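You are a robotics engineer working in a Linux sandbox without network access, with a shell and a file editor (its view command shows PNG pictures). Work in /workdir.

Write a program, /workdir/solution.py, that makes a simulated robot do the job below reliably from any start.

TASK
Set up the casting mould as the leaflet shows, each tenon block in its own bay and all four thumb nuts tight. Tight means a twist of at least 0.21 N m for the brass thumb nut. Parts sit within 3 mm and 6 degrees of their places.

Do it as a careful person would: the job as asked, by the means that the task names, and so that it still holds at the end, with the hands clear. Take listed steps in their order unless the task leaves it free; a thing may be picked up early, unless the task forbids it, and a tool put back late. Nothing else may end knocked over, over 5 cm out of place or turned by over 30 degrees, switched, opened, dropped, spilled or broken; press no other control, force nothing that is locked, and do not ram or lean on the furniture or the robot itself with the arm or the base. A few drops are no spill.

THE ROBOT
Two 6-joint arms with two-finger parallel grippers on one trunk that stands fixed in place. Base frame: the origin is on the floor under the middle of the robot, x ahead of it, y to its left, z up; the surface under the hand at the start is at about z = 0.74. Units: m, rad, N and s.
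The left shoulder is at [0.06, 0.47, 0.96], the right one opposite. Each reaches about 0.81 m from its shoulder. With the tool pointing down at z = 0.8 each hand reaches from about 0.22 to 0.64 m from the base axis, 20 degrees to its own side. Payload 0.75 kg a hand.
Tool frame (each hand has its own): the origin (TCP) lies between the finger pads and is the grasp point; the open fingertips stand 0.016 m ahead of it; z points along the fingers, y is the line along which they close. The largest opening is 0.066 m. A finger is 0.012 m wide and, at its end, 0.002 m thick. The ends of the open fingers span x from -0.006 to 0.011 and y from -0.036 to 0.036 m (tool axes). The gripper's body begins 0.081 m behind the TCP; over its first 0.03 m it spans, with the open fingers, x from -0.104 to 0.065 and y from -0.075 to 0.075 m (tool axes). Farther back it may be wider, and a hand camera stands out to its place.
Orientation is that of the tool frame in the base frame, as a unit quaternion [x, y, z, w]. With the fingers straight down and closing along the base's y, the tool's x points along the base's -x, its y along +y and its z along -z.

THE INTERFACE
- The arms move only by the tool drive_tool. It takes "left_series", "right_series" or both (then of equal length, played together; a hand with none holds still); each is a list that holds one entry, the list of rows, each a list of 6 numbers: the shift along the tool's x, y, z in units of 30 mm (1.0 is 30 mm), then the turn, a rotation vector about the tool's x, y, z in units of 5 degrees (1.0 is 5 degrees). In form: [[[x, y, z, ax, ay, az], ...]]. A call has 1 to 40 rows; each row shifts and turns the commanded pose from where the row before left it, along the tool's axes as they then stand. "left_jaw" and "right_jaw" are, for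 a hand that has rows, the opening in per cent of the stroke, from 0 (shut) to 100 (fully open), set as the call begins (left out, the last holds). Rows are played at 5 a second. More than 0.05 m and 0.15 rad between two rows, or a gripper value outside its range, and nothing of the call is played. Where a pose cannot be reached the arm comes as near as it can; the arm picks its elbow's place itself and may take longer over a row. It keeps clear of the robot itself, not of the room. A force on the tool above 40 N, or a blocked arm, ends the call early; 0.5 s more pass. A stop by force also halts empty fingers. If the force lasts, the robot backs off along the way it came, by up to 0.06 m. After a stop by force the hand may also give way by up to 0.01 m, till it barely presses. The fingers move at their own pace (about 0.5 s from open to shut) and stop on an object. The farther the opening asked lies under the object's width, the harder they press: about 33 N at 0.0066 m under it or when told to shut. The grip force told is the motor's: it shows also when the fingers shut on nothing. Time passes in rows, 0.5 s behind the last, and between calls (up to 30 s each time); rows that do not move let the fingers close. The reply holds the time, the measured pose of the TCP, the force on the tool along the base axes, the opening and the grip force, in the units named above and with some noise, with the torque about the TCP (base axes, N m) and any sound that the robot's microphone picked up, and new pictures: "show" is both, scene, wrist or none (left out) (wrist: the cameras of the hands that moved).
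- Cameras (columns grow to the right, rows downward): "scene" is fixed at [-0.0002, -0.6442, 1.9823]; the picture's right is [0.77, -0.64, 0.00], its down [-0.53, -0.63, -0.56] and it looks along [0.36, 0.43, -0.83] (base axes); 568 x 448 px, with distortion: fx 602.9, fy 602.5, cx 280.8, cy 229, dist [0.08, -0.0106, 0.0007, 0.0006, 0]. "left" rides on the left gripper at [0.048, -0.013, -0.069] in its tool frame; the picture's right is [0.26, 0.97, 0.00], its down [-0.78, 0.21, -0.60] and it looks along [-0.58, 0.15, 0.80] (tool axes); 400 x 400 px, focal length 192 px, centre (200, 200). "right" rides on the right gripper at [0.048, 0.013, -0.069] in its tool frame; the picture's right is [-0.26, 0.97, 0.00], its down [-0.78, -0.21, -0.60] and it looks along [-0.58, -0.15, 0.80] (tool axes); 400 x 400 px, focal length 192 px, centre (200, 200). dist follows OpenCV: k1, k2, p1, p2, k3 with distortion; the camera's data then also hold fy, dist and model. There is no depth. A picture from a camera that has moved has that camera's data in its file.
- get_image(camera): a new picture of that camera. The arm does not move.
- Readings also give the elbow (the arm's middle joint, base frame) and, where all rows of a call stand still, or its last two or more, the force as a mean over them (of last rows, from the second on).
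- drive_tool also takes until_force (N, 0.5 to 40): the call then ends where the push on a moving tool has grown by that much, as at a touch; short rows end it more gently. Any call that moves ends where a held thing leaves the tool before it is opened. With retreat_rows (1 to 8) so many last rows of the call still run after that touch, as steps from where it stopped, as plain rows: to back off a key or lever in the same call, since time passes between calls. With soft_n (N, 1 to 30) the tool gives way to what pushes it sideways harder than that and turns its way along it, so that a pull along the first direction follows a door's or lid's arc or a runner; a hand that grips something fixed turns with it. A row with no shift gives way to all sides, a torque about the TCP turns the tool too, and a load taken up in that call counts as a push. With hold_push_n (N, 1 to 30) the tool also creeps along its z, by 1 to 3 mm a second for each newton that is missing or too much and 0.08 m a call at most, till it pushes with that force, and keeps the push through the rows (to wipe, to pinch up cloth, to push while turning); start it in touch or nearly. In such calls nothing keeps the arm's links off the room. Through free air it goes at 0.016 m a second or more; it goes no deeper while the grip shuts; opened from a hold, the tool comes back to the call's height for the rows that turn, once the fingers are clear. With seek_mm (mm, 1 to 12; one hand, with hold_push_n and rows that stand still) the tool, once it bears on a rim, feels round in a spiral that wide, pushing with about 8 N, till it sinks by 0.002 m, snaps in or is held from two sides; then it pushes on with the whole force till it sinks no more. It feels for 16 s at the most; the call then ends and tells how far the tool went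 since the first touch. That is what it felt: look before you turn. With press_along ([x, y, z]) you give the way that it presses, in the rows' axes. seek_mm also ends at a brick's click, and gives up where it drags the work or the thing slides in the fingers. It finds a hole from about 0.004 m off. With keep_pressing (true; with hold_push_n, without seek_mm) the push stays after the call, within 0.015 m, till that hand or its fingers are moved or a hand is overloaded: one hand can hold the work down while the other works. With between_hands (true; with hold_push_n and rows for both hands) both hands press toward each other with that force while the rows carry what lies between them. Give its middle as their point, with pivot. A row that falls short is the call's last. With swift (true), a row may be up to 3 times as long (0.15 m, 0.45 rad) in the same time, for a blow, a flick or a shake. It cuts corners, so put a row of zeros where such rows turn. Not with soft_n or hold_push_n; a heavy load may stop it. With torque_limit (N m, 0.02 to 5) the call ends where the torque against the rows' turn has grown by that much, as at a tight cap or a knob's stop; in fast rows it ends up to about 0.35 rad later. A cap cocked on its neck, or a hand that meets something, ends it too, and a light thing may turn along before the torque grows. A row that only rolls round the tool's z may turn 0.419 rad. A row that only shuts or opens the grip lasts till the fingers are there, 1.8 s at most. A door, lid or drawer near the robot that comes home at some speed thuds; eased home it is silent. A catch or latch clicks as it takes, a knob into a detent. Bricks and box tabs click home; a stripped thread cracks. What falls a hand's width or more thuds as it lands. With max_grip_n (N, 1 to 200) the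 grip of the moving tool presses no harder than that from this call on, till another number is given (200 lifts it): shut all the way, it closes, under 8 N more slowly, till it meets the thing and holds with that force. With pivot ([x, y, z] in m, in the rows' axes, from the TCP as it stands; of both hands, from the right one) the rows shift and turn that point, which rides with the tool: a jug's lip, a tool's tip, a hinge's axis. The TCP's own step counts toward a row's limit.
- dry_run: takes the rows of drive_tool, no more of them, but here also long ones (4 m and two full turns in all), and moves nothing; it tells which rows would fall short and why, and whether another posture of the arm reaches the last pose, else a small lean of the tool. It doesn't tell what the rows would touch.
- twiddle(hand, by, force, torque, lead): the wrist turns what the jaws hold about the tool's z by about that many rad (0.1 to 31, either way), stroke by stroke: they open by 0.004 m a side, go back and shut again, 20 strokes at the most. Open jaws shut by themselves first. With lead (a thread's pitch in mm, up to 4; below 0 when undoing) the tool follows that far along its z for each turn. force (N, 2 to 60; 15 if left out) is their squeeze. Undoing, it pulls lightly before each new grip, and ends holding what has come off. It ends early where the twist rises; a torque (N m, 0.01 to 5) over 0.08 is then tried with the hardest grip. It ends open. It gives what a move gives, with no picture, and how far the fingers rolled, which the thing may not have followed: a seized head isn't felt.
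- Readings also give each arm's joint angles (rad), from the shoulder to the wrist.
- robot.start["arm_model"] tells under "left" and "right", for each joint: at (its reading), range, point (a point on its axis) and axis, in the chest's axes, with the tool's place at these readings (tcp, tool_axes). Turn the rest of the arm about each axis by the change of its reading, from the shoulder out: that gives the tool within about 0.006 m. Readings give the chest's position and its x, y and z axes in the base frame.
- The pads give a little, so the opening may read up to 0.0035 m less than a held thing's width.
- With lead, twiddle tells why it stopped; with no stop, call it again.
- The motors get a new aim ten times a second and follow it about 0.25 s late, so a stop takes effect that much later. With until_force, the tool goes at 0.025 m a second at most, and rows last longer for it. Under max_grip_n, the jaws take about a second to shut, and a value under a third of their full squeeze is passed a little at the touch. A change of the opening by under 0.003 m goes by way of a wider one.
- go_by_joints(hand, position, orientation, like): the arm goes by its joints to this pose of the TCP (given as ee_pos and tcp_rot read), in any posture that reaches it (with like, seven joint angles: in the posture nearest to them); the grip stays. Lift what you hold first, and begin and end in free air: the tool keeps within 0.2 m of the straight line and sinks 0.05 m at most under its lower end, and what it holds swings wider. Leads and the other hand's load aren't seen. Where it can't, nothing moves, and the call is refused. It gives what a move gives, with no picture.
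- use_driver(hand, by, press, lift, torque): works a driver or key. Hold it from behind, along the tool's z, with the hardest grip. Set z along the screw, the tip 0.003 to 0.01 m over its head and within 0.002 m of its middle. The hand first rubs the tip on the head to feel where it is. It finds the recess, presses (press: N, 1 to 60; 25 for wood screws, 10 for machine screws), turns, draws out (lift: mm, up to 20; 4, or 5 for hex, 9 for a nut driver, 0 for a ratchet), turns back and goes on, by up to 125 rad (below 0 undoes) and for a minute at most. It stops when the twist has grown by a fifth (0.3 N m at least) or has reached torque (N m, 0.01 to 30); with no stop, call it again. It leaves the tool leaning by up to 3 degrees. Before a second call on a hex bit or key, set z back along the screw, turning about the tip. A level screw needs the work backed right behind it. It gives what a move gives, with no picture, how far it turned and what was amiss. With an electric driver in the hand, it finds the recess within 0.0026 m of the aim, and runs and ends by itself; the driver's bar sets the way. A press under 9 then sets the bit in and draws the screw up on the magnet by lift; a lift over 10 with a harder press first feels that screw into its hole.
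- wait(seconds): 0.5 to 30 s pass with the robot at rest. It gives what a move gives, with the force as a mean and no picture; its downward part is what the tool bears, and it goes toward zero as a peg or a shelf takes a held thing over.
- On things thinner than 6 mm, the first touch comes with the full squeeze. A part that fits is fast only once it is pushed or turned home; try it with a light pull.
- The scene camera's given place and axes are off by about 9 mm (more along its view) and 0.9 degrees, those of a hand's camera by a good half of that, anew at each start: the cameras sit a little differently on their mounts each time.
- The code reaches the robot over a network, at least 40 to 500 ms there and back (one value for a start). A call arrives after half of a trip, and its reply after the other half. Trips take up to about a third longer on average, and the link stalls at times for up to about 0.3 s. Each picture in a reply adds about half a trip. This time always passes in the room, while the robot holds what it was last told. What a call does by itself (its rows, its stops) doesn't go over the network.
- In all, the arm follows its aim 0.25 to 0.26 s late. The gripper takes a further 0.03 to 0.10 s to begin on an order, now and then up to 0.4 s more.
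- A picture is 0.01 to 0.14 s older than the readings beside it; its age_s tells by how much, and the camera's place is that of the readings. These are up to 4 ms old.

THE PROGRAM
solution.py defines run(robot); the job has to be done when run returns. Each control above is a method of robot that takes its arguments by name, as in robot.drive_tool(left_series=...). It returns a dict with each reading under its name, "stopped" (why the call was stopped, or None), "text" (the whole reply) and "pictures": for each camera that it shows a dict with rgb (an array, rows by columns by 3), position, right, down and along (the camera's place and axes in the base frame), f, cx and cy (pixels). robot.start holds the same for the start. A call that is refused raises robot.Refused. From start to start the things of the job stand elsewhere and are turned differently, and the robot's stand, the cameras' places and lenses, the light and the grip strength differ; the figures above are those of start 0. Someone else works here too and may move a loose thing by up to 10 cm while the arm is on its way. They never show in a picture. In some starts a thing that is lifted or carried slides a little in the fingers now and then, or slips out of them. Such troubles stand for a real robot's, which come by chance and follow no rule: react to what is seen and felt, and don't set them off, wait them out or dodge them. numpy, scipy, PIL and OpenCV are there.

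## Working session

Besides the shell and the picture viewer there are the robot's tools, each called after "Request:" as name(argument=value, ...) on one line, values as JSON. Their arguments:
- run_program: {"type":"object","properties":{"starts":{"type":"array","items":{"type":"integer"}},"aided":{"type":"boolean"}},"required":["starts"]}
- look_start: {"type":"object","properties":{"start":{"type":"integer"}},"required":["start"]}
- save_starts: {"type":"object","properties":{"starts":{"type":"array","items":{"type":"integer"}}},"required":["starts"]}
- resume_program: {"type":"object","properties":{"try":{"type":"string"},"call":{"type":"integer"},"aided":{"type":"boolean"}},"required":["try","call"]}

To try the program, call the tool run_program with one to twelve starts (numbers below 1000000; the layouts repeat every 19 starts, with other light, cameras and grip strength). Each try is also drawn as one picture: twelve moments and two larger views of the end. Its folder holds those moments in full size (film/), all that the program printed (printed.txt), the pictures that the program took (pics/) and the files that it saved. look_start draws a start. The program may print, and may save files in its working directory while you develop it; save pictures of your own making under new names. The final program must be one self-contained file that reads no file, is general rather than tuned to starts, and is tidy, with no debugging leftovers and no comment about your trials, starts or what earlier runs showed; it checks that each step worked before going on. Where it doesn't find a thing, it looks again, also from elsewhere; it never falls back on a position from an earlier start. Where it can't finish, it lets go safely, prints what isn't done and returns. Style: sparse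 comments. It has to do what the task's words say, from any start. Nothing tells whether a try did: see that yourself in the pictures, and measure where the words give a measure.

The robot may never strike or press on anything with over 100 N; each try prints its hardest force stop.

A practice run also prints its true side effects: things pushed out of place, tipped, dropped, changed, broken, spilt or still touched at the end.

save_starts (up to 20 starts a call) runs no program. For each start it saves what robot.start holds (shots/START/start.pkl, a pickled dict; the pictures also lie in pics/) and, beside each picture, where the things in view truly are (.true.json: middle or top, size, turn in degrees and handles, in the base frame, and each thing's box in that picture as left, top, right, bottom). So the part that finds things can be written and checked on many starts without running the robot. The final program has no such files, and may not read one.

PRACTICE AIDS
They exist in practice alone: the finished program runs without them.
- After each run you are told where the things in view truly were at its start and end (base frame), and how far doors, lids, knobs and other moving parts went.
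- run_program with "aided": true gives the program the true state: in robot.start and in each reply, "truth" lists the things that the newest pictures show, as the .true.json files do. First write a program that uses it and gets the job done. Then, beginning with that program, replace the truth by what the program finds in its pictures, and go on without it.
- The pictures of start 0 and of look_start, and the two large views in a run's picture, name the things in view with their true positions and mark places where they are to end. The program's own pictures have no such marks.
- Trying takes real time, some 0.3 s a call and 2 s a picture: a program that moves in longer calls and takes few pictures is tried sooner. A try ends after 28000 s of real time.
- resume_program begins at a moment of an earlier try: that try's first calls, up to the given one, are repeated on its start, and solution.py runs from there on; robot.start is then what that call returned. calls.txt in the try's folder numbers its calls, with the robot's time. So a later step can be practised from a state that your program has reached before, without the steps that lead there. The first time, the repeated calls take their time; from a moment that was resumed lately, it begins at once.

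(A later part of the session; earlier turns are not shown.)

```bash
cd /workdir && cat src/g_plan.py
```

```text
# ---------------------------------------------------------------- planning

# The wall on the left and the plate that carries the arms, in the base frame.
ROOM = Body(Shape().span((0, 1000), (640, 800), (700, 1400), 'none').span((-200, 196), (-700, 700), (700, 846), 'none'))
HANDS = {}
FOREARM_POINTS = np.array(list(itertools.product((-35, 35), (-35, 35), range(0, 301, 50)))) * MM


def hand_at(T, opening):
    key = int(round(opening))
    if key not in HANDS:
        HANDS[key] = hand_points(key)
    return apply(T, HANDS[key])


def leaning(heading, tilt, roll=0.0):
    return rot_z(heading) @ rot_y(-tilt) @ DOWN @ rot_z(roll)


def room_at(arm, q, opening, scene, most=0.03):
    """Clearance of the hand and its load in a posture."""
    T = arm.tool(q)
    points = np.vstack([hand_at(T, opening), apply(arm.links(q)[1], FOREARM_POINTS)])
    if arm.held:
        points = np.vstack([points, apply(T @ arm.grip, np.vstack([arm.held.kind.rim, arm.held.kind.skin]))])
    return clearance(points, scene + [ROOM], most)


def route(arm, start, end, opening, scene, margin=0.025):
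    """Postures that lead from one to another clear of everything, or None."""
    ends = [room_at(arm, q, opening, scene) for q in (start, end)]
    places = [arm.tool(q)[:3, 3] for q in (start, end)]

    def is_clear(a, b):
        for q in ramp(a, b, 0.018):
            away = [norm(arm.tool(q)[:3, 3] - place) for place in places]
            wanted = min(margin, *(room - 3 * MM + 0.15 * d for room, d in zip(ends, away)))
            if room_at(arm, q, opening, scene, wanted + MM) < wanted:
                return False
        return True

    def drawn_in(q, share):
        return np.r_[q[0], q[1:3] + share * (PARKED[1:3] + [0.2, 0.3] - q[1:3]), q[3:]]

    def raised(q, angle):
        return q - [0, angle, 0, 0, 0, 0]

    middle = (start + end) / 2
    ways = [[]] + [[raised(middle, a)] for a in (0.08, 0.2, 0.35)]
    ways += [[raised(start, a), raised(end, a)] for a in (0.1, 0.2, 0.35)]
    for share, a in itertools.product((0.25, 0.5, 1.0), (0.0, 0.15, 0.4)):
        ways += [[drawn_in(raised(q, a), share) for q in vias] for vias in ([middle], [start, end])]
        ways += [[raised(start, a), drawn_in(start, share), drawn_in(end, share), raised(end, a)]] * (a > 0)
    for vias in ways:
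        stations = [start] + vias + [end]
        if all(is_clear(a, b) for a, b in zip(stations, stations[1:])):
            return stations[1:]
    return None


def in_sight(arm, q, sights, scene):
    """The share of some points that the hand's camera would see from a posture."""
    camera = arm.camera(q)[0]
    local = apply(inv(camera), sights)
    framed = (np.abs(local[:, 0]) < 0.8 * local[:, 2]) & (np.abs(local[:, 1] + 0.4 * local[:, 2]) < 0.48 * local[:, 2])
    return np.mean(framed & (cast(scene, camera[:3, 3], sights - camera[:3, 3])[0] > 1 - 0.012 / local[:, 2]))


def viewpoint(arm, sights, distances, scene, swing=0.0, tilt=10 * DEG, rolls=(0.0,), across=np.zeros(3)):
    """A posture from which the hand's camera sees some points, looking across a direction if it can, or None."""
    target, camera = np.mean(sights, 0), nudged(arm.mount, arm.errors[12:])
    toward = target - arm.base[:3, 3]
    swings, tilts, rolls, distances = np.array(list(itertools.product(
        np.arange(-90, 91, 15) * DEG, np.arange(-30, 61, 10) * DEG, rolls, distances))).T
    R = np.array([leaning(np.arctan2(toward[1], toward[0]) + a, b, c) for a, b, c in zip(swings, tilts, rolls)])
    spots = apply(camera, distances[:, None] * unit(np.array([0, -0.3, 1])))
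    poses = poses_of(target - np.einsum('nij,nj->ni', R, spots), R)
    q = arm.solve(poses)
    cost = strain(q) + 2 * (swings - swing) ** 2 + 2 * (tilts - tilt) ** 2 + 0.3 * rolls ** 2 + 12 * (distances - distances.min())
    cost += 5 * (unit(target - (poses @ camera)[:, :3, 3]) @ across) ** 2
    best = (np.inf, None)
    for k in np.argsort(cost)[:250]:
        if cost[k] >= best[0]:
            break
        if room_at(arm, q[k], 66, scene) > 0.028:
            seen = in_sight(arm, q[k], sights, scene)
            if seen and cost[k] + 5 * (1 - seen) < best[0]:
                best = (cost[k] + 5 * (1 - seen), q[k])
    return best[1]


BULK = hand_points(10)[ConvexHull(hand_points(10)).vertices]
SKEWS = list(itertools.product((0, -7, 7), repeat=2))
STUD_TOPS = np.array([(x, y, STUD_TOP - down) for x, y in STUDS for down in (2, 12, 22)]) * MM
HOVER = 0.045


class Grasps:
    """The ways to hold a kind of part: the tool's poses in the part's frame, the widths in mm, and costs."""

    def __init__(self, kind):
        rows = []
        for axis, along, across in self.pinches(kind):
            long, short = (k for k in range(3) if k != axis)
            closing, step = np.eye(3)[axis], 5 if kind.is_round else 10
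            for sign, angle in itertools.product((1,) if kind.is_round else (1, -1), np.arange(0, 360, step) * DEG):
                ahead = rot(closing * angle) @ np.eye(3)[short]
                R = np.column_stack([np.cross(sign * closing, ahead), sign * closing, ahead])
                for u, w in itertools.product(along, across):
                    point = (u * np.eye(3)[long] + w * np.eye(3)[short]) * MM
                    if kind is NUT or w * ahead[short] <= 0 and (kind not in BLOCKS or u * ahead[long] <= 0):
                        shallow = (w - 2.8) / 2.5 if kind is NUT else w * MM / kind.half[short]
                        cost = 0.35 * (u / (12 if kind in BLOCKS else 30)) ** 2 + 0.5 * shallow ** 2
                        rows.append((pose(point - R @ PINCH, R), 2 * kind.half[axis] / MM, cost))
        self.tools, self.widths, self.costs = (np.array(column) for column in zip(*rows))

    @staticmethod
    def pinches(kind):
        """For each axis that the fingers may close along: where they may pinch, along and across the part (mm)."""
        def both(*values):
            return sorted({sign * value for value in values for sign in (1, -1)})

        if kind in BLOCKS:
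            return [(0, both(0, 7), both(0, 7)), (1, both(0, 10), both(0, 7)), (2, both(0, 10), both(0, 7))]
        return {END_WALL: [(1, both(0, 8, 39, 47, 54), both(8, 15))],
                BAY_WALL: [(1, both(0, 12, 24, 36, 46, 55, 63), both(7, 14))],
                BAR: [(1, both(0, 15, 30, 45), both(0, 1.5, 3))],
                WASHER: [(1, [0], both(0, 1.5, 3))],
                NUT: [(1, [0], [0, 2, 4])]}[kind]


GRASPS = {kind: Grasps(kind) for kind in KINDS}


def spun(kind, T):
    return [T @ pose(R=rot_z(a * DEG)) for a in range(0, 360, 10 if kind.is_round else 360)]


def hand_room(T, opening, scene, most):
    """Clearance of the hand, where the bulk behind the fingers needs four times as much as they do."""
    points = hand_at(np.eye(4), opening)
    near = points[:, 2] > -0.035
    points = apply(T, points)
    room = clearance(points[near], scene, most)
    if room > -3 * MM:
        stud_tops = clearance(apply(PLATE.T, STUD_TOPS), [Body(HAND_BULK, T)], 4 * abs(most) + 4 * MM) - 3 * MM
        bulk = clearance(points[~near], scene, min(stud_tops, 4 * abs(most)))
        room = min(room, bulk, bulk / 4)
    return room


class Site:
    """Poses that a part may have, and what it costs each arm to be there with each grasp."""

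    def __init__(self, arms, kind, poses, surcharges, scene, gaps, rise, margin, tools=None, skews=SKEWS[:1], sag=0.0):
        self.kind, self.scene, self.gaps, self.margin, self.sag, self.known = kind, scene + [ROOM], gaps, margin, sag, {}
        self.widths = GRASPS[kind].widths
        self.tools = GRASPS[kind].tools if tools is None else tools
        twists = np.array([pose(PINCH) @ pose(R=rot(np.array([a, 0, b]) * DEG)) @ pose(-PINCH) for a, b in skews])
        self.poses, self.twists = np.repeat(poses, len(skews), 0), np.tile(twists, (len(poses), 1, 1))
        surcharges = np.add.outer(surcharges * np.ones(len(poses)), 0.15 * norm(skews, axis=1)).ravel()
        self.cost = np.full((len(arms), len(self.poses), len(self.tools)), np.inf, np.float32)
        for k, (where, twist) in enumerate(zip(self.poses, self.twists)):
            T = where @ self.tools @ twist
            bottom = where[2, 3] - kind.depth(where[:3, :3])
            lean = np.arccos(-T[:, 2, 2].clip(-1, 1))
            fine = (lean < 66 * DEG) & ((T[:, 2, :3] @ TIPS.T).min(1) + T[:, 2, 3] > bottom - (tools is not None))
            fine &= (T[:, 2, :3] @ BULK.T).min(1) + T[:, 2, 3] > TABLE_Z
            low, high = T[fine], T[fine] + pose(rise * UP) - np.eye(4)
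            for a, arm in enumerate(arms):
                self.cost[a, k, fine] = (np.maximum(strain(arm.solve(low)), strain(arm.solve(high)))
                                         + 0.6 * lean[fine] ** 2 + surcharges[k])

    def tool(self, k, n):
        return self.poses[k] @ self.tools[n] @ self.twists[k]

    def allows(self, k, n, width=None):
        """The widest opening that leaves the hand room, or 0; then that grasp is struck off."""
        if (k, n) not in self.known:
            T, width, margin = shifted(self.tool(k, n), -self.sag * UP), width or self.widths[n], self.margin
            scene = self.scene + [Body(self.kind.shape, self.poses[k])]
            openings = [min(width + 2 * g, 66) for g in self.gaps] * int(hand_room(T, width, self.scene, margin) >= margin)
            self.known[k, n] = next((o for o in openings if hand_room(T, o, scene, margin) >= margin), 0)
            if not self.known[k, n]:
                self.cost[:, k, n] = np.inf
        return self.known[k, n]

    def best(self, a, n, width=None):
        """The cheapest pose that an arm can serve with a grasp, or None."""
        while np.isfinite(self.cost[a, :, n].min()):
            k = self.cost[a, :, n].argmin()
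            if self.allows(k, n, width):
                return k
        return None


def seat_site(arms, seat, scene, margin, tools=None):
    """The poses in which a part may be let go: in its seat, or far enough in to slide the rest of the way."""
    kind, poses, surcharges = seat.kind, [], []
    ways = {BAY_WALL: [(29, 0), (31, 4), (31, -4), (34, 6), (34, -6), (36, 8), (36, -8)],
            BAR: [(0, 0), (3, 0), (8, 0)], WASHER: [(0, 0), (2, 0), (6, 0)]}
    for drop, tilt in ways.get(kind, [(0, 0), (1.5, 0)]):
        middle = pose(((seat.entry + drop * MM) / 2 - kind.half[2]) * UP)
        T = seat.T @ middle @ pose(R=rot_x(tilt * DEG)) @ inv(middle) @ pose(drop * MM * UP)
        alike = [same for turn in kind.turns for same in spun(kind, T @ turn)]
        poses, surcharges = poses + alike, surcharges + [abs(drop - 29 * (kind is BAY_WALL)) / 12 + abs(tilt) / 8] * len(alike)
    sag = 2.5 * MM * (margin > MM and not kind.is_round)
    return Site(arms, kind, poses, np.array(surcharges), scene, (6, 4, 2.5), 0.03, margin, tools, sag=sag)


def staging_site(arms, kind, scene, margin, tools=None):
    """Free, level places where a part can be put down to be taken anew."""
    rests = [turn[:3, :3] for turn in kind.turns]
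    if kind in BLOCKS:
        rests = [rot_x(a * DEG) for a in range(0, 360, 90)]
    elif kind is NUT:
        rests += [rot_y(np.pi / 2), rot_y(-np.pi / 2)]
    options = [(R, 2.0 * (kind.is_round and abs(R[2, 2]) < 0.5), kind.depth(R)) for R in rests]
    if tools is not None:
        as_held = [leaning(0, tilt * DEG) @ tools[0, :3, :3].T for tilt in (0, 25, 50)]
        options += [(R, 4 + 150 * kind.depth(R), kind.depth(R)) for R in as_held]
        options = [(R, cost, max(depth, margin + MM - (apply(tools[0], TIPS) @ R[2]).min())) for R, cost, depth in options]
    spots = [(x, y) for y in (-40, 40, -120, 120, -200, 200, -290, 290) for x in (-185, -225)]
    spots += [(x, y) for y in (-290, 250) for x in (-50, 40)]
    poses, surcharges, used = [], [], []
    for spot in np.array(spots) * MM:
        level = level_under(np.r_[spot, 0.2], FURNITURE)
        if len(used) > 6 or any(norm(spot - other) < 0.06 for other in used):
            continue
        for yaw, (R, cost, depth) in itertools.product(range(0, 360, 30), options):
            T = pose((*spot, level + depth), rot_z(yaw * DEG) @ R)
            outline = apply(T, kind.rim)
            outline[:, 2] = level + 0.008
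            if outline[:, 0].min() > -0.29 and clearance(outline, [body for body in scene if body is not TABLE], 0.02) > (
                    0.018 if level < -MM else 0.007) and clearance(outline, [b for b in scene if isinstance(b, Part)]) > 0.02:
                poses, surcharges = poses + [T], surcharges + [cost]
        used += [spot] * any(np.allclose(T[:2, 3], spot) for T in poses)
    return Site(arms, kind, np.reshape(poses, (-1, 4, 4)), np.array(surcharges), scene, (8, 5), HOVER, margin, tools)


class Plan:
    """The first leg of a part's way to its seat: who takes it how, and where it is put down if not in its seat."""

    def __init__(self, cost, arm, tool, width, opening, direct=False, stop=None):
        self.cost, self.arm, self.tool, self.width, self.opening = cost, arm, tool, width, opening
        self.direct, self.stop = direct, stop


def direct_plan(arms, source, target, costs):
    total = source.cost.min(1) + 1.5 * target.cost.min(1) + costs
    while np.isfinite(total.min()):
        a, n = np.unravel_index(total.argmin(), total.shape)
        k = source.best(a, n) if target.best(a, n) is not None else None
        cost = source.cost[a, :, n].min() + 1.5 * target.cost[a, :, n].min() + costs[n]
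        if k is not None and cost <= total[a, n]:
            return Plan(cost, arms[a], source.tool(k, n), source.widths[n], source.allows(k, n), True)
        total[a, n] = cost if k is not None else np.inf
    return None


def staged_plan(arms, source, staging, target, costs, stops):
    """The cheapest way to the seat with so many stops on the table."""
    for site in (source, target):
        if all([site.best(a, n) is None for a, n in np.argwhere(np.isfinite(site.cost.min(1)))]):
            return None
    while len(staging.poses):
        holding, resting = [1.5 * target.cost.min(1) + costs], []
        for _ in range(stops):
            resting.append((staging.cost + holding[-1][:, None]).min((0, 2)) + 2.0)
            holding.append((staging.cost + resting[-1][:, None]).min(1) + 0.5 * costs)
        total = source.cost.min(1) + holding.pop()
        if not np.isfinite(total.min()):
            break
        first = a, n = np.unravel_index(total.argmin(), total.shape)
        visits = []
        while resting:
            k = (staging.cost[a, :, n] + resting.pop()).argmin()
            visits.append((k, n))
            a, n = np.unravel_index((staging.cost[:, k] + holding.pop()).argmin(), total.shape)
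            visits.append((k, n))
        if all([staging.allows(*visit) for visit in visits]):
            (a, n), k = first, source.best(*first)
            return Plan(total.min(), arms[a], source.tool(k, n), source.widths[n], source.allows(k, n),
                        stop=staging.poses[visits[0][0]])
    return None


def awkward_plan(arms, part, scene):
    """A shallow or askew hold on a part that no regular grasp reaches, to carry it to a better place."""
    kind, plans = part.kind, []
    arm = min(arms, key=lambda arm: norm(arm.base[:3, 3] - part.T[:3, 3]))
    outward = part.T[:3, 3] - arm.base[:3, 3]
    pad = np.array([(x, 0, z) for x in np.linspace(-2, 7, 5) for z in (15.5, 13, 10, 7)]) * MM

    def hold(x, axis):
        R = rot_z(x[0]) @ rot_x(x[1]) @ leaning(0, x[2], np.pi * (x[6] > 0))
        closing = R[:, 1] @ part.T[:3, :3]
        normal = unit(closing * [1, 1, 0]) if kind.is_round else np.eye(3)[axis]
        T = pose(apply(part.T, x[3:6] - normal * (x[3:6] @ normal)) - R @ PINCH, R)
        skew, width = np.arccos(min(abs(closing @ normal), 1)), 2 * kind.half[axis] / MM
        return T, skew, width, min(width + 9 + 40 * skew, 66)

    def merit(x, axis):
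        T, skew, _, opening = hold(x, axis)
        q, inside = arm.solve(T), kind.half - np.abs(apply(inv(part.T) @ T, pad))
        if kind.is_round:
            inside[:, 0] = 7.5 * MM - norm(kind.half[:2] - inside[:, :2], axis=1)
        bite = inside[:, [0, 2] if kind.is_round else np.arange(3) != axis].min(1).max() / MM
        beyond = np.maximum(q - UPPER, LOWER - q) + 0.015
        flaws = 200 * beyond.clip(0).sum() + 2 * max(3.5 - bite, 0) + 30 * max(skew - 0.45, 0)
        value = 0.3 * min(bite, 6) - 3 * skew - 20 * norm(x[3:6]) - 0.5 * x[2] ** 2 - flaws
        if flaws > 8:
            return value - 8
        return value + min(hand_room(T, opening, scene + [ROOM, part], 2 * MM), hand_room(T, opening - 8, scene, 2 * MM)) / MM

    for axis in [1] if kind.is_round else [k for k in range(3) if kind.half[k] < 0.025 and abs(part.T[2, k]) < 0.7]:
        for _ in range(2):
            x, value = climb(lambda swarm: np.array([merit(x, axis) for x in swarm]),
                             (np.arctan2(outward[1], outward[0]), 0, 0.55, *(0.6 * kind.half * part.T[2, :3]), -0.7),
                             np.array([0.7, 0.2, 0.25, *(0.45 * kind.half), 1]), 300, 8)
            T, _, width, opening = hold(x, axis)
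            if value > -2 and np.isfinite(strain(arm.solve(T))):
                plans.append(Plan(20 - value, arm, T, width, opening))
    return min(plans, key=lambda plan: plan.cost, default=None)


def plan_for(arms, part, seat, scene, quick=False):
    """How to begin bringing a part to its seat, or None. A dear direct way is weighed against ways with stops."""
    kind, costs = part.kind, GRASPS[part.kind].costs
    for margin in (1.4 * MM, 0.6 * MM):
        source = Site(arms, kind, spun(kind, part.T), 0, scene, (9, 6, 4), HOVER, margin, skews=SKEWS)
        target = seat_site(arms, seat, scene, margin)
        plans = [direct_plan(arms, source, target, costs)]
        if quick:
            return plans[0]
        if plans[0] is None or plans[0].cost > 4:
            staging = staging_site(arms, kind, scene, margin)
            for stops in (1, 2, 3):
                if stops == 1 or not any(plans):
                    plans.append(staged_plan(arms, source, staging, target, costs, stops))
        if any(plans):
            return min(filter(None, plans), key=lambda plan: plan.cost)
    return awkward_plan(arms, part, scene)


def meeting(giver, taker, seat, scene):
    """The pose in which a held part is to pass to the other hand, and that hand's grasp in the part's frame."""
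    kind, grasps, middle = seat.kind, GRASPS[seat.kind], (giver.base[:3, 3] + taker.base[:3, 3]) / 2
    poses = np.array([pose(middle + (x, 0, z), rot_z(yaw * DEG) @ rot_y(pitch * DEG) @ rot_x(roll * DEG))
                      for x, z, yaw, pitch, roll in itertools.product(
                          (0.24, 0.29), (-0.12, -0.06), (-30, 0, 30, 150, 180, 210), (0, -25, 25), range(45, 360, 90))])
    q = giver.solve(poses @ inv(giver.grip))
    costs = strain(q) + 10 * poses[:, 2, 3] + 3 * poses[:, 2, 0] ** 2
    roomy = [k for k in np.argsort(costs)[:60] if np.isfinite(costs[k]) and room_at(giver, q[k], 66, scene) > 0.02][:24]
    site = Site([taker], kind, poses[roomy], costs[roomy], scene, (11,), 0, 3 * MM)
    target, staging = seat_site([taker], seat, scene, 1.4 * MM), staging_site([taker], kind, scene, 1.4 * MM)
    hand = [Body(hand_shape(66), inv(giver.grip))]

    def onward():
        return np.minimum(target.cost[0].min(0), 4 + staging.cost[0].min(0, initial=np.inf))

    while roomy:
        before = onward()
        total = site.cost[0] + 3 * grasps.costs + before
        k, n = np.unravel_index(total.argmin(), total.shape)
        if not np.isfinite(total[k, n]):
            break
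        standoff = taker.solve(site.tool(k, n) @ pose(-0.06 * UP))
        if min(clearance(hand_at(grasps.tools[n], grasps.widths[n] + extra), hand) for extra in (0, 22)) < 7 * MM:
            site.cost[0, :, n] = np.inf
        elif strain(standoff) > 1.5 or room_at(taker, standoff, 66, scene + giver.bodies(q[roomy[k]])) < 0.015:
            site.cost[0, k, n] = np.inf
        elif site.allows(k, n):
            if target.best(0, n) is None and len(staging.poses):
                staging.best(0, n)
            if onward()[n] == before[n]:
                return site.poses[k], grasps.tools[n], target.cost[0, :, n].min() < 6
    raise Trouble(f'the {kind.name} cannot be passed to the other hand')


class Stroke:
    """The longest clockwise sweep that an arm can make round a nut, leaning its hand where the nut is far off."""

    STEP = 7.5 * DEG

    def __init__(self, arms, seat, scene):
        self.seat, options, lower = seat, [], seat.place[2, 3] - (NUT_DOWN - 2) * MM
        for arm, lean in itertools.product(arms, np.arange(0, 69, 4) * DEG):
            outward = seat.T[:3, 3] - arm.base[:3, 3]
            attitudes = np.array([leaning(np.arctan2(outward[1], outward[0]) - k * self.STEP, lean) for k in range(-12, 13)])
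            tools = self.tools(attitudes)
            q = arm.solve(tools)
            fine = [reached and hand_room(shifted(T, -lower * UP), 44, scene, 3 * MM) > 2 * MM
                    for reached, T in zip((strain(q) < 1.6) & (q[:, 2] > 0.7), tools)]
            for arc in (list(steps) for clear, steps in itertools.groupby(range(25), fine.__getitem__) if clear):
                options.append((len(arc) - 3 * lean - 2 * strain(q[arc]).mean(), arm, attitudes[arc], 12 - arc[0]))
        if not any(len(option[2]) > 4 for option in options):
            raise Trouble('no hand has room to turn the nut')
        _, self.arm, self.long, outward = max(options, key=lambda option: option[0])
        last = min(max(outward, 5), len(self.long) - 1)
        self.short = self.long[max(last - 5, 0):last + 1]

    def tools(self, attitudes):
        return poses_of(self.seat.T[:3, 3] + 4 * MM * UP - attitudes @ PINCH, attitudes)
```

```bash
cd /workdir && sed -n 258,306p src/h_job.py && cat src/e_world.py
```

```text
            arm.descend(over)
        tool = arm.tool()
        arm.set_jaw(0, 3)
        if not plan.width - 4.5 < arm.opening < plan.opening - 4:
            arm.set_jaw(plan.opening)
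            raise Trouble(f'the fingers did not close on the {kind.name}')
        self.world.parts.remove(part)
        arm.held, arm.width = part, plan.width
        arm.hold = arm.grip = squared_up(kind, inv(tool) @ part.T)
        arm.glide(shifted(arm.tool(arm.wanted), (HOVER + 0.015 * is_on_plate(part)) * UP), 9 * MM)
        self.look(arm)

    def hand_over(self, giver, seat):
        """Pass a part that lay flat to the other hand, which takes it by its faces. Gives whether that can fit it."""
        taker, part, width = self.other(giver), giver.held, 2 * seat.kind.half[1] / MM
        where, grasp, direct = meeting(giver, taker, seat, self.world.scene())
        self.travel(giver, giver.solve(where @ inv(giver.grip)))
        standoff = taker.solve(where @ grasp @ pose(-0.06 * UP))
        if not (self.move(taker, standoff, width + 22) or self.move(taker, PARKED) and self.move(taker, standoff, width + 22)):
            raise Trouble(f'no clear way for the {taker.name} arm')
        self.look(giver, taker)
        tool = giver.tool() @ giver.grip @ grasp
        taker.land(tool @ pose(-0.025 * UP), TIPS, 2 * MM, 3, way=tool[:3, 2])
        taker.glide(tool, 5 * MM)
        grip = inv(taker.tool()) @ giver.tool() @ giver.grip
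        taker.set_jaw(0, 3)
        if not width - 4.5 < taker.opening < width + 4:
            taker.set_jaw(width + 22)
            taker.glide(tool @ pose(-0.06 * UP), 8 * MM)
            raise Trouble(f'the other hand did not close on the {part.kind.name}')
        giver.held, taker.held, taker.width = None, part, width
        taker.hold = taker.grip = squared_up(part.kind, grip)
        giver.set_jaw(66, 3)
        giver.glide(giver.tool(giver.wanted) @ pose(-0.07 * UP), 8 * MM)
        self.look(taker, giver)
        return direct

    def let_go(self, arm, opening, rise=HOVER):
        """Open the fingers and lift them clear. Gives the part, which is in the world again."""
        part = arm.held
        part.T, part.views, part.racked = arm.tool() @ arm.grip, [], False
        arm.relax()
        arm.set_jaw(opening)
        arm.held = None
        self.world.parts.append(part)
        arm.glide(shifted(arm.tool(arm.wanted), rise * UP), 7 * MM)
        return part

    def put_down(self, arm, stop):
# ---------------------------------------------------------------- finding things

class Sight(View):
    """A view that also knows how strongly each pixel speaks for or against each hue."""

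    def sort_colours(self, scene):
        grid = np.mgrid[4:self.size[0]:8, 4:self.size[1]:8].reshape(2, -1).T
        _, stuff, normal, _ = cast(scene + self.hand, self.T[:3, 3], self.rays(grid))
        log = np.log(self.smooth + 12)
        cast_of = log[grid[:, 1], grid[:, 0]] - LOG_COLOUR[stuff]
        wooden = np.isin(stuff, [MATERIAL['table'], MATERIAL['tray']])
        wood = wooden & (normal[:, 2] > 0.9) & (np.ptp(cast_of, axis=1) < 0.3)
        log -= np.median(cast_of[wood], 0) if wood.sum() > 20 else 0
        u, v, light = log[..., 0] - log[..., 1], log[..., 2] - log[..., 1], log.max(2) - np.log(112)
        glare = np.where((self.smooth.max(2) > 225) & (light > 0.65), (-10 * v).clip(0, 0.4), -1)
        scores = {'red': (u - 0.50) / 0.12, 'green': np.minimum(-u - 0.03, -v - 0.1) / 0.07,
                  'blue': (cv2.GaussianBlur(v, (0, 0), 0.8) - 0.18) / 0.1, 'gold': np.maximum((-v - 0.62) / 0.12, glare),
                  'pale': np.minimum.reduce([(0.15 - np.abs(u)) / 0.05, (0.21 - np.abs(v)) / 0.06, (light - 0.05) / 0.1])}
        weight = ((light + 0.9) / 0.3).clip(0, 1)
        dark_grey = (np.hypot(u, v) < 0.17) & (light < -0.35)
        self.hues = {hue: (score.clip(-1, 1) * weight * np.where(dark_grey, 0.3, 1)).astype(np.float32)
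                     for hue, score in scores.items()}
        # The plies on the blue block's sides blur to grey, which stands out from wood only.
        wooden = cv2.resize(wooden.reshape(-1, len(range(4, self.size[1], 8))).T.astype(np.uint8), self.size) > 0
        beside_blue = cv2.dilate(cv2.erode(self.hues['blue'], np.ones((2, 2))), np.ones((31, 31))) > 0.5
        plies = beside_blue & (cv2.blur(v - u, (3, 3)) > -0.22) & (cv2.blur(light, (3, 3)) < 0.15)
        self.hues['blue'] = np.where(plies, np.maximum(self.hues['blue'], 0.6 * wooden), self.hues['blue'])
        ply = np.ones([2 * int(1.6 * MM * self.focus[0] / max(self.T[2, 3] - 0.05, 0.07)) + 1] * 2)
        for block in BLOCKS:
            self.hues[block.hue] = cv2.morphologyEx(self.hues[block.hue], cv2.MORPH_CLOSE, ply)

    def render(self, scene):
        """Depth and owner of every pixel, at half resolution."""
        shape = (self.size[1] // 2, self.size[0] // 2)
        grid = np.indices(shape)[::-1].reshape(2, -1).T * 2 + 0.5
        depth, _, _, owner = cast(scene + self.hand, self.T[:3, 3], self.rays(grid))
        return depth.reshape(shape), owner.reshape(shape)

    def overlap(self, kind, poses, evidence, depth):
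        """For each pose of a part: the evidence summed over its outline, and its visible area in pixels."""
        R, p = poses[:, :3, :3].transpose(0, 2, 1), poses[:, None, :3, 3] - self.T[:3, 3]
        points = kind.skin @ R + p
        facing = -np.einsum('nki,nki->nk', kind.normals @ R, points)
        z = np.maximum(points @ self.T[:3, 2], 1e-3)
        pixel = np.rint(self.project(points + self.T[:3, 3])).astype(int)
        x, y = pixel[..., 0].clip(0, self.size[0] - 1), pixel[..., 1].clip(0, self.size[1] - 1)
        seen = (x == pixel[..., 0]) & (y == pixel[..., 1]) & (depth[y // 2, x // 2] > z - 5 * MM)
        area = kind.areas * facing.clip(0) * self.focus[0] ** 2 / z ** 3 * seen
        return (area * evidence[y, x]).sum(1), area.sum(1)


def climb(merit, mean, sigma, count=250, rounds=6):
    """Maximise by sampling ever more closely about the best samples. Gives the best one and its merit."""
    best = np.array([mean], float)
    for k in range(rounds):
        parents = best[RANDOM.integers(len(best), size=count)]
        swarm = np.vstack([best, parents + RANDOM.standard_normal(parents.shape) * sigma * 0.55 ** k])
        merits = merit(swarm)
        best = swarm[np.argsort(-merits)[:12]]
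    return best[0], merits.max()


def poses_of(positions, R):
    T = np.tile(np.eye(4), (len(positions), 1, 1))
    T[:, :3, 3], T[:, :3, :3] = positions, R
    return T


def turns_by(vectors):
    return Rotation.from_rotvec(vectors).as_matrix()


class Ground:
    """Heights of whatever a thing could rest on, round a point."""

    def __init__(self, scene, centre):
        self.corner = centre[:2] - 0.15
        xy = self.corner + np.indices((101, 101)).reshape(2, -1).T * 3 * MM
        eye = np.array([*centre[:2], 20.0])
        rays = np.column_stack([xy, np.zeros(len(xy))]) - eye
        depth = cast([body for body in scene if body not in STUD_BODIES + [CLIPS]], eye, rays)[0]
        self.heights = np.where(np.isfinite(depth), eye[2] * (1 - depth), TABLE_Z).reshape(101, 101)

    def __call__(self, points):
        cell = np.rint((points[..., :2] - self.corner) / (3 * MM)).astype(int).clip(0, 100)
        return self.heights[cell[..., 0], cell[..., 1]]


def overlaps(kind, poses, seen):
    return sum(np.array(view.overlap(kind, poses, evidence, depth)) for view, evidence, depth in seen)


def best_resting(kind, R, near, ground, seen):
    """Where a part that lies in the attitude R covers the most evidence."""
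    def poses(x):
        return poses_of(np.column_stack([x[:, :2], ground(x) + kind.depth(R)]), turns_by(x[:, 2:] * UP) @ R)

    sigma = np.array([*[0.004 + 0.2 * kind.half.max()] * 2, 1.8 if kind.is_round or kind is END_WALL else 1.0])
    x, _ = climb(lambda x: overlaps(kind, poses(x), seen)[0], (*near[:2], 0), sigma, *((70, 5) if kind.is_round else (150, 7)))
    return poses(x[None])[0]


def best_leaning(kind, start, slant, ground, seen):
    """The pose near a first guess, at any tilt, in which a part touches the ground and covers the most evidence."""
    def poses(x):
        return poses_of(start[:3, 3] + x[:, :3], turns_by(x[:, 3:]) @ start[:3, :3])

    def merit(x):
        T = poses(x)
        rim = kind.rim @ T[:, :3, :3].transpose(0, 2, 1) + T[:, None, :3, 3]
        afloat = np.abs((rim[..., 2] - ground(rim)).min(1))
        score, area = overlaps(kind, T, seen)
        return score / (area.mean() + 1) - 0.015 * (afloat / MM - 1.5).clip(0)

    return poses(climb(merit, np.zeros(6), np.r_[[3 * MM] * 3, [1.5 * slant] * 3], 120, 6)[0][None])[0]


def lying_flat(kind, T, ground):
    """The nearest pose in which a part rests on level ground."""
    up = T[2, :3]
    if kind.is_round:
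        ups = [np.r_[unit(up[:2] + 1e-9) * norm(R[2, :2]), (R @ turn[:3, :3])[2, 2]] for R in kind.rests for turn in kind.turns]
    else:
        ups = [sign * axis for axis in np.eye(3) if axis @ kind.half < 0.05 for sign in (1, -1)]
    axis = T[:3, :3] @ max(ups, key=lambda candidate: candidate @ up)
    R = rot(unit(np.cross(axis, UP)) * np.arccos(min(axis[2], 1))) @ T[:3, :3]
    level = np.percentile(ground(apply(pose(T[:3, 3], R), kind.rim * 0.9)), 95)
    return pose((*T[:2, 3], level + kind.depth(R)), R)


def find_tray(picture):
    """The working frame in the base frame, from a picture that shows the tray and the plate."""
    view, cell = Sight(picture), 6 * MM
    x, y = np.meshgrid(np.arange(0.0, 1.1, cell), np.arange(-0.8, 0.8, cell), indexing='ij')
    pixels = view.project(np.dstack([x, y, np.full_like(x, TRAY_HEIGHT + 8 * MM)]))
    log = np.log(view.colours(pixels) + 12)
    yellowish = (log[..., 1] - log[..., 2]).clip(-0.1, 0.5)
    light = log[..., 1] - np.median(log[..., 1])
    wood = (yellowish * (light + 0.3).clip(0, 0.8) * view.inside(pixels)).astype(np.float32)
    gx, gy = np.meshgrid(np.arange(-40, 41) * cell, np.arange(-80, 81) * cell, indexing='ij')
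    best = (-1, None)
    for yaw in np.arange(-24, 25, 3) * DEG:
        local = np.dstack([gx, gy, 0 * gx]) @ rot_z(yaw)
        on_tray, on_plate = (((local > body.shape.low) & (local < body.shape.high))[..., :2].all(2) for body in (TRAY, PLATE))
        match = cv2.matchTemplate(wood, (on_tray & ~on_plate).astype(np.float32), cv2.TM_CCOEFF_NORMED)
        i, j = np.unravel_index(match.argmax(), match.shape)
        if match[i, j] > best[0]:
            best = (match[i, j], pose((x[i + 40, j + 80], y[i + 40, j + 80], TRAY_HEIGHT), rot_z(yaw)))
    told, view.T = view.T, inv(best[1]) @ view.T
    _, fit = locate_camera(view, FURNITURE, spread(10, 0.9))
    ahead = view.project([[0, 0, 0], [0, 0.1, 0], [0, -0.1, 0]])
    view.T = told
    middle, left, right = view.on_level(ahead, TRAY_HEIGHT)
    return pose(middle, rot_z(np.arctan2(right[0] - left[0], left[1] - right[1]))), fit


class World:
    """What is known of the things on the table."""

    def __init__(self):
        self.parts = []

    def scene(self, *without):
        return [body for body in FURNITURE + self.parts if body not in without]

    def loose(self, kind):
        return [part for part in self.parts if part.kind is kind and part.seat is None]

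    def find_leaflet(self, views):
        strip = np.array([(0, y, h) for y in range(-205, 206, 10) for h in (-12, 8, 20, 40)]) * MM @ LEAFLET_LEAN.T
        sign = np.tile([-1, 1, 1, 1], len(strip) // 4)
        seen = [(view, view.render(self.scene(LEAFLET, TABLE))[0]) for view in views]

        def merit(x):
            points = strip @ turns_by(x[:, 2:] * UP).transpose(0, 2, 1) + (x * [1, 1, 0] - 7 * MM * UP)[:, None]
            total = 0
            for view, depth in seen:
                pixel = view.project(points)
                u, v = np.rint(pixel).astype(int).clip(0, view.size - 1).transpose(2, 0, 1)
                total += (view.hues['pale'][v, u] * sign * view.inside(pixel) * np.isinf(depth[v // 2, u // 2])).sum(1)
            return total

        x, _ = climb(merit, (0.2, 0.0, 0.0), np.array([0.015, 0.1, 3 * DEG]), 600, 7)
        LEAFLET.T = pose((*x[:2], -7 * MM), rot_z(x[2]))
        locate_body(LEAFLET, views, self.scene(), spread((5, 8, 1), (0.1, 0.5, 1.2)))

    def coverage(self, part, view):
        """The share of a part's visible outline that has its hue, and that outline's area."""
        hue = view.hues[part.kind.hue]
        points = apply(part.T, part.kind.skin)
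        facing = ((part.kind.normals @ part.T[:3, :3].T) * (view.T[:3, 3] - points)).sum(1)
        z = (points - view.T[:3, 3]) @ view.T[:3, 2]
        pixel = view.project(points)
        seen = (facing > 0) & view.inside(pixel, 1) & (z > 0.02)
        if seen.any():
            seen[seen] = cast(self.scene(part) + view.hand, view.T[:3, 3], points[seen] - view.T[:3, 3])[0] > 0.99
        if not seen.any():
            return 0.0, 0.0
        area = (part.kind.areas * facing * view.focus[0] ** 2 / z ** 3)[seen]
        x, y = np.rint(pixel[seen]).astype(int).T
        return np.average(hue[y, x] > 0, weights=area * (0.1 + np.abs(hue[y, x]))), area.sum()

    def coverage_in(self, part, views):
        share, area = np.array([self.coverage(part, view) for view in views]).T
        return share @ area / max(area.sum(), 1)

    def missing(self):
        return [kind for kind in KINDS if sum(part.kind is kind for part in self.parts) < kind.count]

    def check_racks(self, views):
        for kind, T in RACKED:
            self.parts.append(Part(kind, T.copy()))
        for part in self.parts[::-1]:
            part.fit, part.racked = locate_body(part, views, self.scene(), spread((1, 2, 0.2), (0.3, 0.3, 0.7)))[1], True
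            if part.fit < 0.22 or self.coverage_in(part, views) < 0.4:
                self.parts.remove(part)

    def absorb(self, view, *spared):
        """Forget the parts that a view shows to be gone, and add those that it shows anew."""
        for part in [part for part in self.parts if part.seat is None and part not in spared]:
            share, area = self.coverage(part, view)
            distance = norm(part.T[:3, 3] - view.T[:3, 3])
            if area > max(2 * part.kind.quarter * (view.focus[0] / distance) ** 2, 60) and distance < 0.45:
                if share < 0.2:
                    self.parts.remove(part)
                elif len(part.views) == 1:
                    self.refit(part, part.views + [view])
        self.discover(view, [kind for kind in KINDS if sum(part.kind is kind and (part.racked or bool(part.seat)) for part in self.parts) < kind.count])

    def discover(self, view, kinds):
        scene = self.scene()
        depth, owner = view.render(scene)
        hit = view.T[:3, 3] + view.rays(np.indices(depth.shape)[::-1].reshape(2, -1).T * 2 + 0.5) * depth.reshape(-1, 1).clip(0, 9)
        near = ((hit > [-0.3, -0.66, -0.02]) & (hit < [0.36, 0.5, 0.2])).all(1).reshape(depth.shape)
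        barred = ~near | (owner >= len(scene)) | (owner == scene.index(LEAFLET))
        for hue in ('blue', 'green', 'red', 'pale', 'gold'):
            if hue not in [kind.hue for kind in kinds]:
                continue
            alike = [k for k, body in enumerate(scene) if body in STUD_BODIES
                     or isinstance(body, Part) and (body.kind.hue == hue or hue in ('pale', 'gold'))]
            known = cv2.dilate((barred | np.isin(owner, alike)).astype(np.uint8), np.ones((3, 3))).repeat(2, 0).repeat(2, 1) > 0
            evidence = np.where(known, view.hues[hue].clip(max=0), view.hues[hue])
            count, labels, stats, centres = cv2.connectedComponentsWithStats(
                cv2.morphologyEx((evidence > 0.1).astype(np.uint8), cv2.MORPH_OPEN, np.ones((2, 2))))
            for k in sorted(range(1, count), key=lambda k: -stats[k, 4])[:10]:
                blob = np.argwhere((labels == k) & (evidence > 0))[:, ::-1]
                for _ in range(3):
                    part = self.explain(view, [kind for kind in kinds if kind.hue == hue], blob, evidence, depth) if len(blob) > 14 else None
                    if part is None:
                        break
                    hull = cv2.convexHull(np.rint(view.project(apply(part.T, part.kind.rim))).clip(-9999, 9999).astype(np.int32))
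                    taken = cv2.dilate(cv2.fillConvexPoly(np.zeros(evidence.shape, np.uint8), hull, 1), np.ones((5, 5))) > 0
                    evidence[taken] = evidence[taken].clip(max=0)
                    blob = blob[evidence[blob[:, 1], blob[:, 0]] > 0]

    def explain(self, view, kinds, blob, evidence, depth):
        """Add the resting part that best covers a blob of unexplained pixels, if any does."""
        middle = blob[norm(blob - blob.mean(0), axis=1).argmin()]
        ray, distance = view.rays(middle)[0], depth[middle[1] // 2, middle[0] // 2]
        foot, scale = view.T[:3, 3] + ray * distance, (view.focus[0] / distance) ** 2
        kinds = [kind for kind in kinds if len(blob) > 0.8 * kind.quarter * scale]
        if not kinds:
            return None
        ground, seen, found = Ground(self.scene(), foot), [(view, cv2.GaussianBlur(evidence, (0, 0), 0.8), depth)], []
        for kind in kinds:
            for R in kind.rests:
                T = best_resting(kind, R, foot + ray * kind.depth(R) / ray[2], ground, seen)
                score, area = overlaps(kind, T[None], seen)[:, 0]
                if score > max(0.3 * area, 10) and area > 1.2 * kind.quarter * scale:
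                    found.append((score * (1 if R is kind.rests[0] else 0.85), kind, T))
        if not found:
            return None
        _, kind, T = max(found, key=lambda entry: entry[0])
        part, before = Part(kind, T), self.parts
        rivals = self.crossing(part)
        if any(rival.seat or rival.kind.quarter > kind.quarter for rival in rivals):
            return None
        self.parts = [other for other in before if other not in rivals] + [part]
        if self.refit(part, [view]) < max([0.15] + [0.8 * rival.fit for rival in rivals if rival.kind is kind]):
            self.parts = before
            return None
        return part

    def crossing(self, part):
        """The other parts that would share a part's space."""
        return [other for other in self.parts if other is not part and any(
            clearance(apply(a.T, a.kind.skin * 0.6), [b]) < 0 for a, b in ((part, other), (other, part)))]

    def review(self, views, parts=None):
        """Fit each loose part to the views that show it best, and drop the doubtful and the surplus ones."""
        for part in parts or [part for part in self.parts if part.seat is None and not part.racked]:
            share, area = np.array([self.coverage(part, view) for view in views]).T
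            best = [views[k] for k in np.argsort(-area)[:4] if area[k] > 0.08 * area.max()]
            if not best or self.refit(part, best, thorough=True) < 0.15 or self.coverage_in(part, views) < 0.4:
                self.parts.remove(part)
        self.prune()

    def prune(self):
        for part in sorted(self.parts, key=lambda part: part.fit):
            surplus = sum(other.kind is part.kind for other in self.parts) > part.kind.count
            if part.seat is None and not part.racked and (surplus or self.crossing(part)):
                self.parts.remove(part)

    def refit(self, part, views, thorough=False):
        """Sharpen a loose part's pose in some views. Gives the support that its edges find."""
        kind, scene, start = part.kind, self.scene(), part.T
        part.views, part.racked = views, False
        ground, slant, results = Ground(self.scene(part), start[:3, 3]), np.clip(0.2 / kind.half.max(), 2, 15), []

        def is_level(T):
            return np.ptp(ground(T[:3, 3] + (kind.rim @ T[:3, :3].T) * np.linspace(0.3, 1, 4)[:, None, None])) < 2 * MM

        def settle(T):
            part.T = lying_flat(kind, T, ground)
            fit = locate_body(part, views, scene, spread((3, 3, 0.3), (0.2, 0.2, slant)))[1]
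            results.append((fit, 0.06 * is_level(part.T) + 0.03 * (part.T[2, 2] > 0.9), part.T))
            return fit * is_level(part.T)

        def polish(T):
            part.T = T
            fit = locate_body(part, views, scene, spread(2, slant * 0.4))[1]
            results.append((fit, -0.25 * is_level(part.T), part.T))

        if settle(start) < 0.45 or thorough:
            seen = [(view, *self.evidence_for(part, view)) for view in views]
            rested = [best_resting(kind, R, start[:3, 3], ground, seen) for R in kind.rests]
            order = np.argsort(-overlaps(kind, np.array(rested), seen)[0])
            for T in rested + [rested[0] @ pose(R=rot_z(np.pi / (1 + (kind in BLOCKS))))] * (kind in BLOCKS + [END_WALL]):
                settle(T)
            if not all(map(is_level, [start, rested[0]])) or max(result[0] for result in results) < 0.3:
                polish(start)
                for T in (start, rested[0], rested[order[0] or order[1]]):
                    polish(best_leaning(kind, T, slant * DEG, ground, seen))
            scores = overlaps(kind, np.array([T for *_, T in results]), seen)[0]
            results = [(fit, bonus + score / max(scores.max(), 1), T) for (fit, bonus, T), score in zip(results, scores)]
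        part.fit, _, T = max(results, key=lambda result: result[0] + result[1])
        part.T = kind.upright(T)
        if kind in BLOCKS and abs(T[2, 0]) < 0.7:
            top = max((kind.upright(T @ pose(R=rot_x(a))) for a in (0, np.pi / 2)), key=lambda face: face[2, 2])
            part.T = top @ pose(R=rot_x(np.pi / 2 * (self.stripes(top, part.views) > 0.06)))
        return part.fit

    def confirm(self, part, view):
        """Refit a loose part with a close view. Gives whether it is still about there."""
        share, area = self.coverage(part, view)
        if area < 150:
            return True
        if share > 0.65:
            if part.racked:
                locate_body(part, [view], self.scene(), spread((1, 1, 0.2), (0.3, 0.3, 0.7)))
            else:
                self.refit(part, [view] + part.views[:2])
        there = share > 0.65 and self.support(part, view) > 0.3 and self.coverage(part, view)[0] > 0.7
        if not there and share > 0.2:
            there = self.refit(part, [view], thorough=True) > 0.2 and self.coverage(part, view)[0] > 0.6
        if not there:
            self.parts.remove(part)
        elif part.kind is NUT and abs(part.T[2, 2]) > 0.97:
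            self.check_hub(part, view)
        return there

    def check_hub(self, nut, view):
        """Find which way up a nut lies. Its hub shows only faintly, but with the hub up its disc lies lower."""
        seen, place, fits, poses = nut.T, nut.T[:3, 3], [], []
        for T, play in ((pose(place), 0.3), (pose(place, rot_x(np.pi)), 0.3), (pose(place - 3 * MM * UP), 4)):
            nut.T = T
            fits.append(locate_body(nut, [view], self.scene(), spread((3, 3, play), 0.2))[1])
            poses.append(nut.T)
        hub_up = fits[1] - fits[0] + 0.03 * (place[2] - nut.T[2, 3]) / MM > 0.05
        nut.T = seen if hub_up == (seen[2, 2] < 0) else poses[int(hub_up)]

    def support(self, body, view):
        """How well a body's edges lie on those of a picture, from 0 to 1."""
        edges = Edges(view, [body], self.scene(body) + [body] + view.hand, 3.0).search(3)
        fit = (edges.score * np.exp(-0.5 * (edges.offset / edges.slack / 0.8) ** 2)).max(1, initial=0)
        return float(np.average(fit, weights=edges.weight)) if len(fit) else 0.0

    def judge(self, part, views, fits, poses):
        """Merits of some poses of a part, from the support of their edges and the hue within their outlines."""
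        score, area = np.zeros((2, len(poses)))
        for view in views:
            evidence, depth = self.evidence_for(part, view)
            for k, T in enumerate(poses):
                shown = view.render([Body(part.shape, T)])[0] < depth
                score[k], area[k] = score[k] + evidence[::2, ::2][shown].sum(), area[k] + shown.sum()
        return fits + score / max(area.mean(), 30) * (0.1 if part.kind.hue in ('pale', 'gold') else 0.5)

    def is_seated(self, part, seat, views):
        """Whether a part is in a seat, as it is unless the views show it elsewhere or not at all."""
        kind, believed, slant = part.kind, part.T, np.clip(0.1 / part.kind.half.max(), 1, 5)
        part.T = seat.T.copy()
        if sum(self.coverage(part, view)[1] for view in views) < 120:
            return True
        found = []
        for T, cov in ((seat.T, spread((0.7, 0.7, 0.2), 0.3 * slant)), (believed, spread(3, 2 * slant))):
            part.T = T.copy()
            found.append((locate_body(part, views, self.scene(), cov)[1], part.T))
        part.T = found[0][1]
        shown = self.coverage_in(part, views) > 0.45
        if not shown or found[0][0] < 0.25:
            part.T = believed
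            found.append((self.refit(part, views, thorough=True), part.T))
        merits = self.judge(part, views, *zip(*found))
        merits[0] += 0.08 if shown else -1
        part.fit, part.T = found[merits.argmax()]
        return shown and norm(apply(kind.nearest(part.T, seat.T), kind.rim) - apply(seat.T, kind.rim), axis=1).max() < 3 * MM

    def evidence_for(self, part, view):
        """A view's evidence for a part, less what other parts account for, and the depth of what may hide it."""
        scene = self.scene(part, TABLE)
        depth, owner = view.render(scene)
        hue = view.hues[part.kind.hue]
        alike = [k for k, body in enumerate(scene) if body is LEAFLET or body in self.parts and body.kind.hue == part.kind.hue]
        known = np.isin(owner, alike).repeat(2, 0).repeat(2, 1)
        return cv2.GaussianBlur(np.where(known, hue.clip(max=0), hue), (0, 0), 0.8), depth

    @staticmethod
    def stripes(T, views):
        """Contrast of the plies across a block's upper face. They show on its sides, not on its top."""
        grid = np.dstack([*np.meshgrid(np.linspace(-15, 15, 9), np.linspace(-11, 11, 33), indexing='ij'), np.full((9, 33), 16)])
        points, found = apply(T, grid * MM), [0.0]
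        for view in views:
            to_face, pixels = points.reshape(-1, 3) - view.T[:3, 3], view.project(points)
            if view.inside(pixels).all() and norm(pixels[4, 0] - pixels[4, -1]) > 12:
                if (cast(view.hand, view.T[:3, 3], to_face)[0] > 1).all():
                    profile = np.median(np.log(view.colours(pixels) + 12).mean(2), 0)
                    ticks = np.arange(len(profile))
                    found.append((profile - np.polyval(np.polyfit(ticks, profile, 4), ticks)).std())
        return np.median(found[1:] or found)
```

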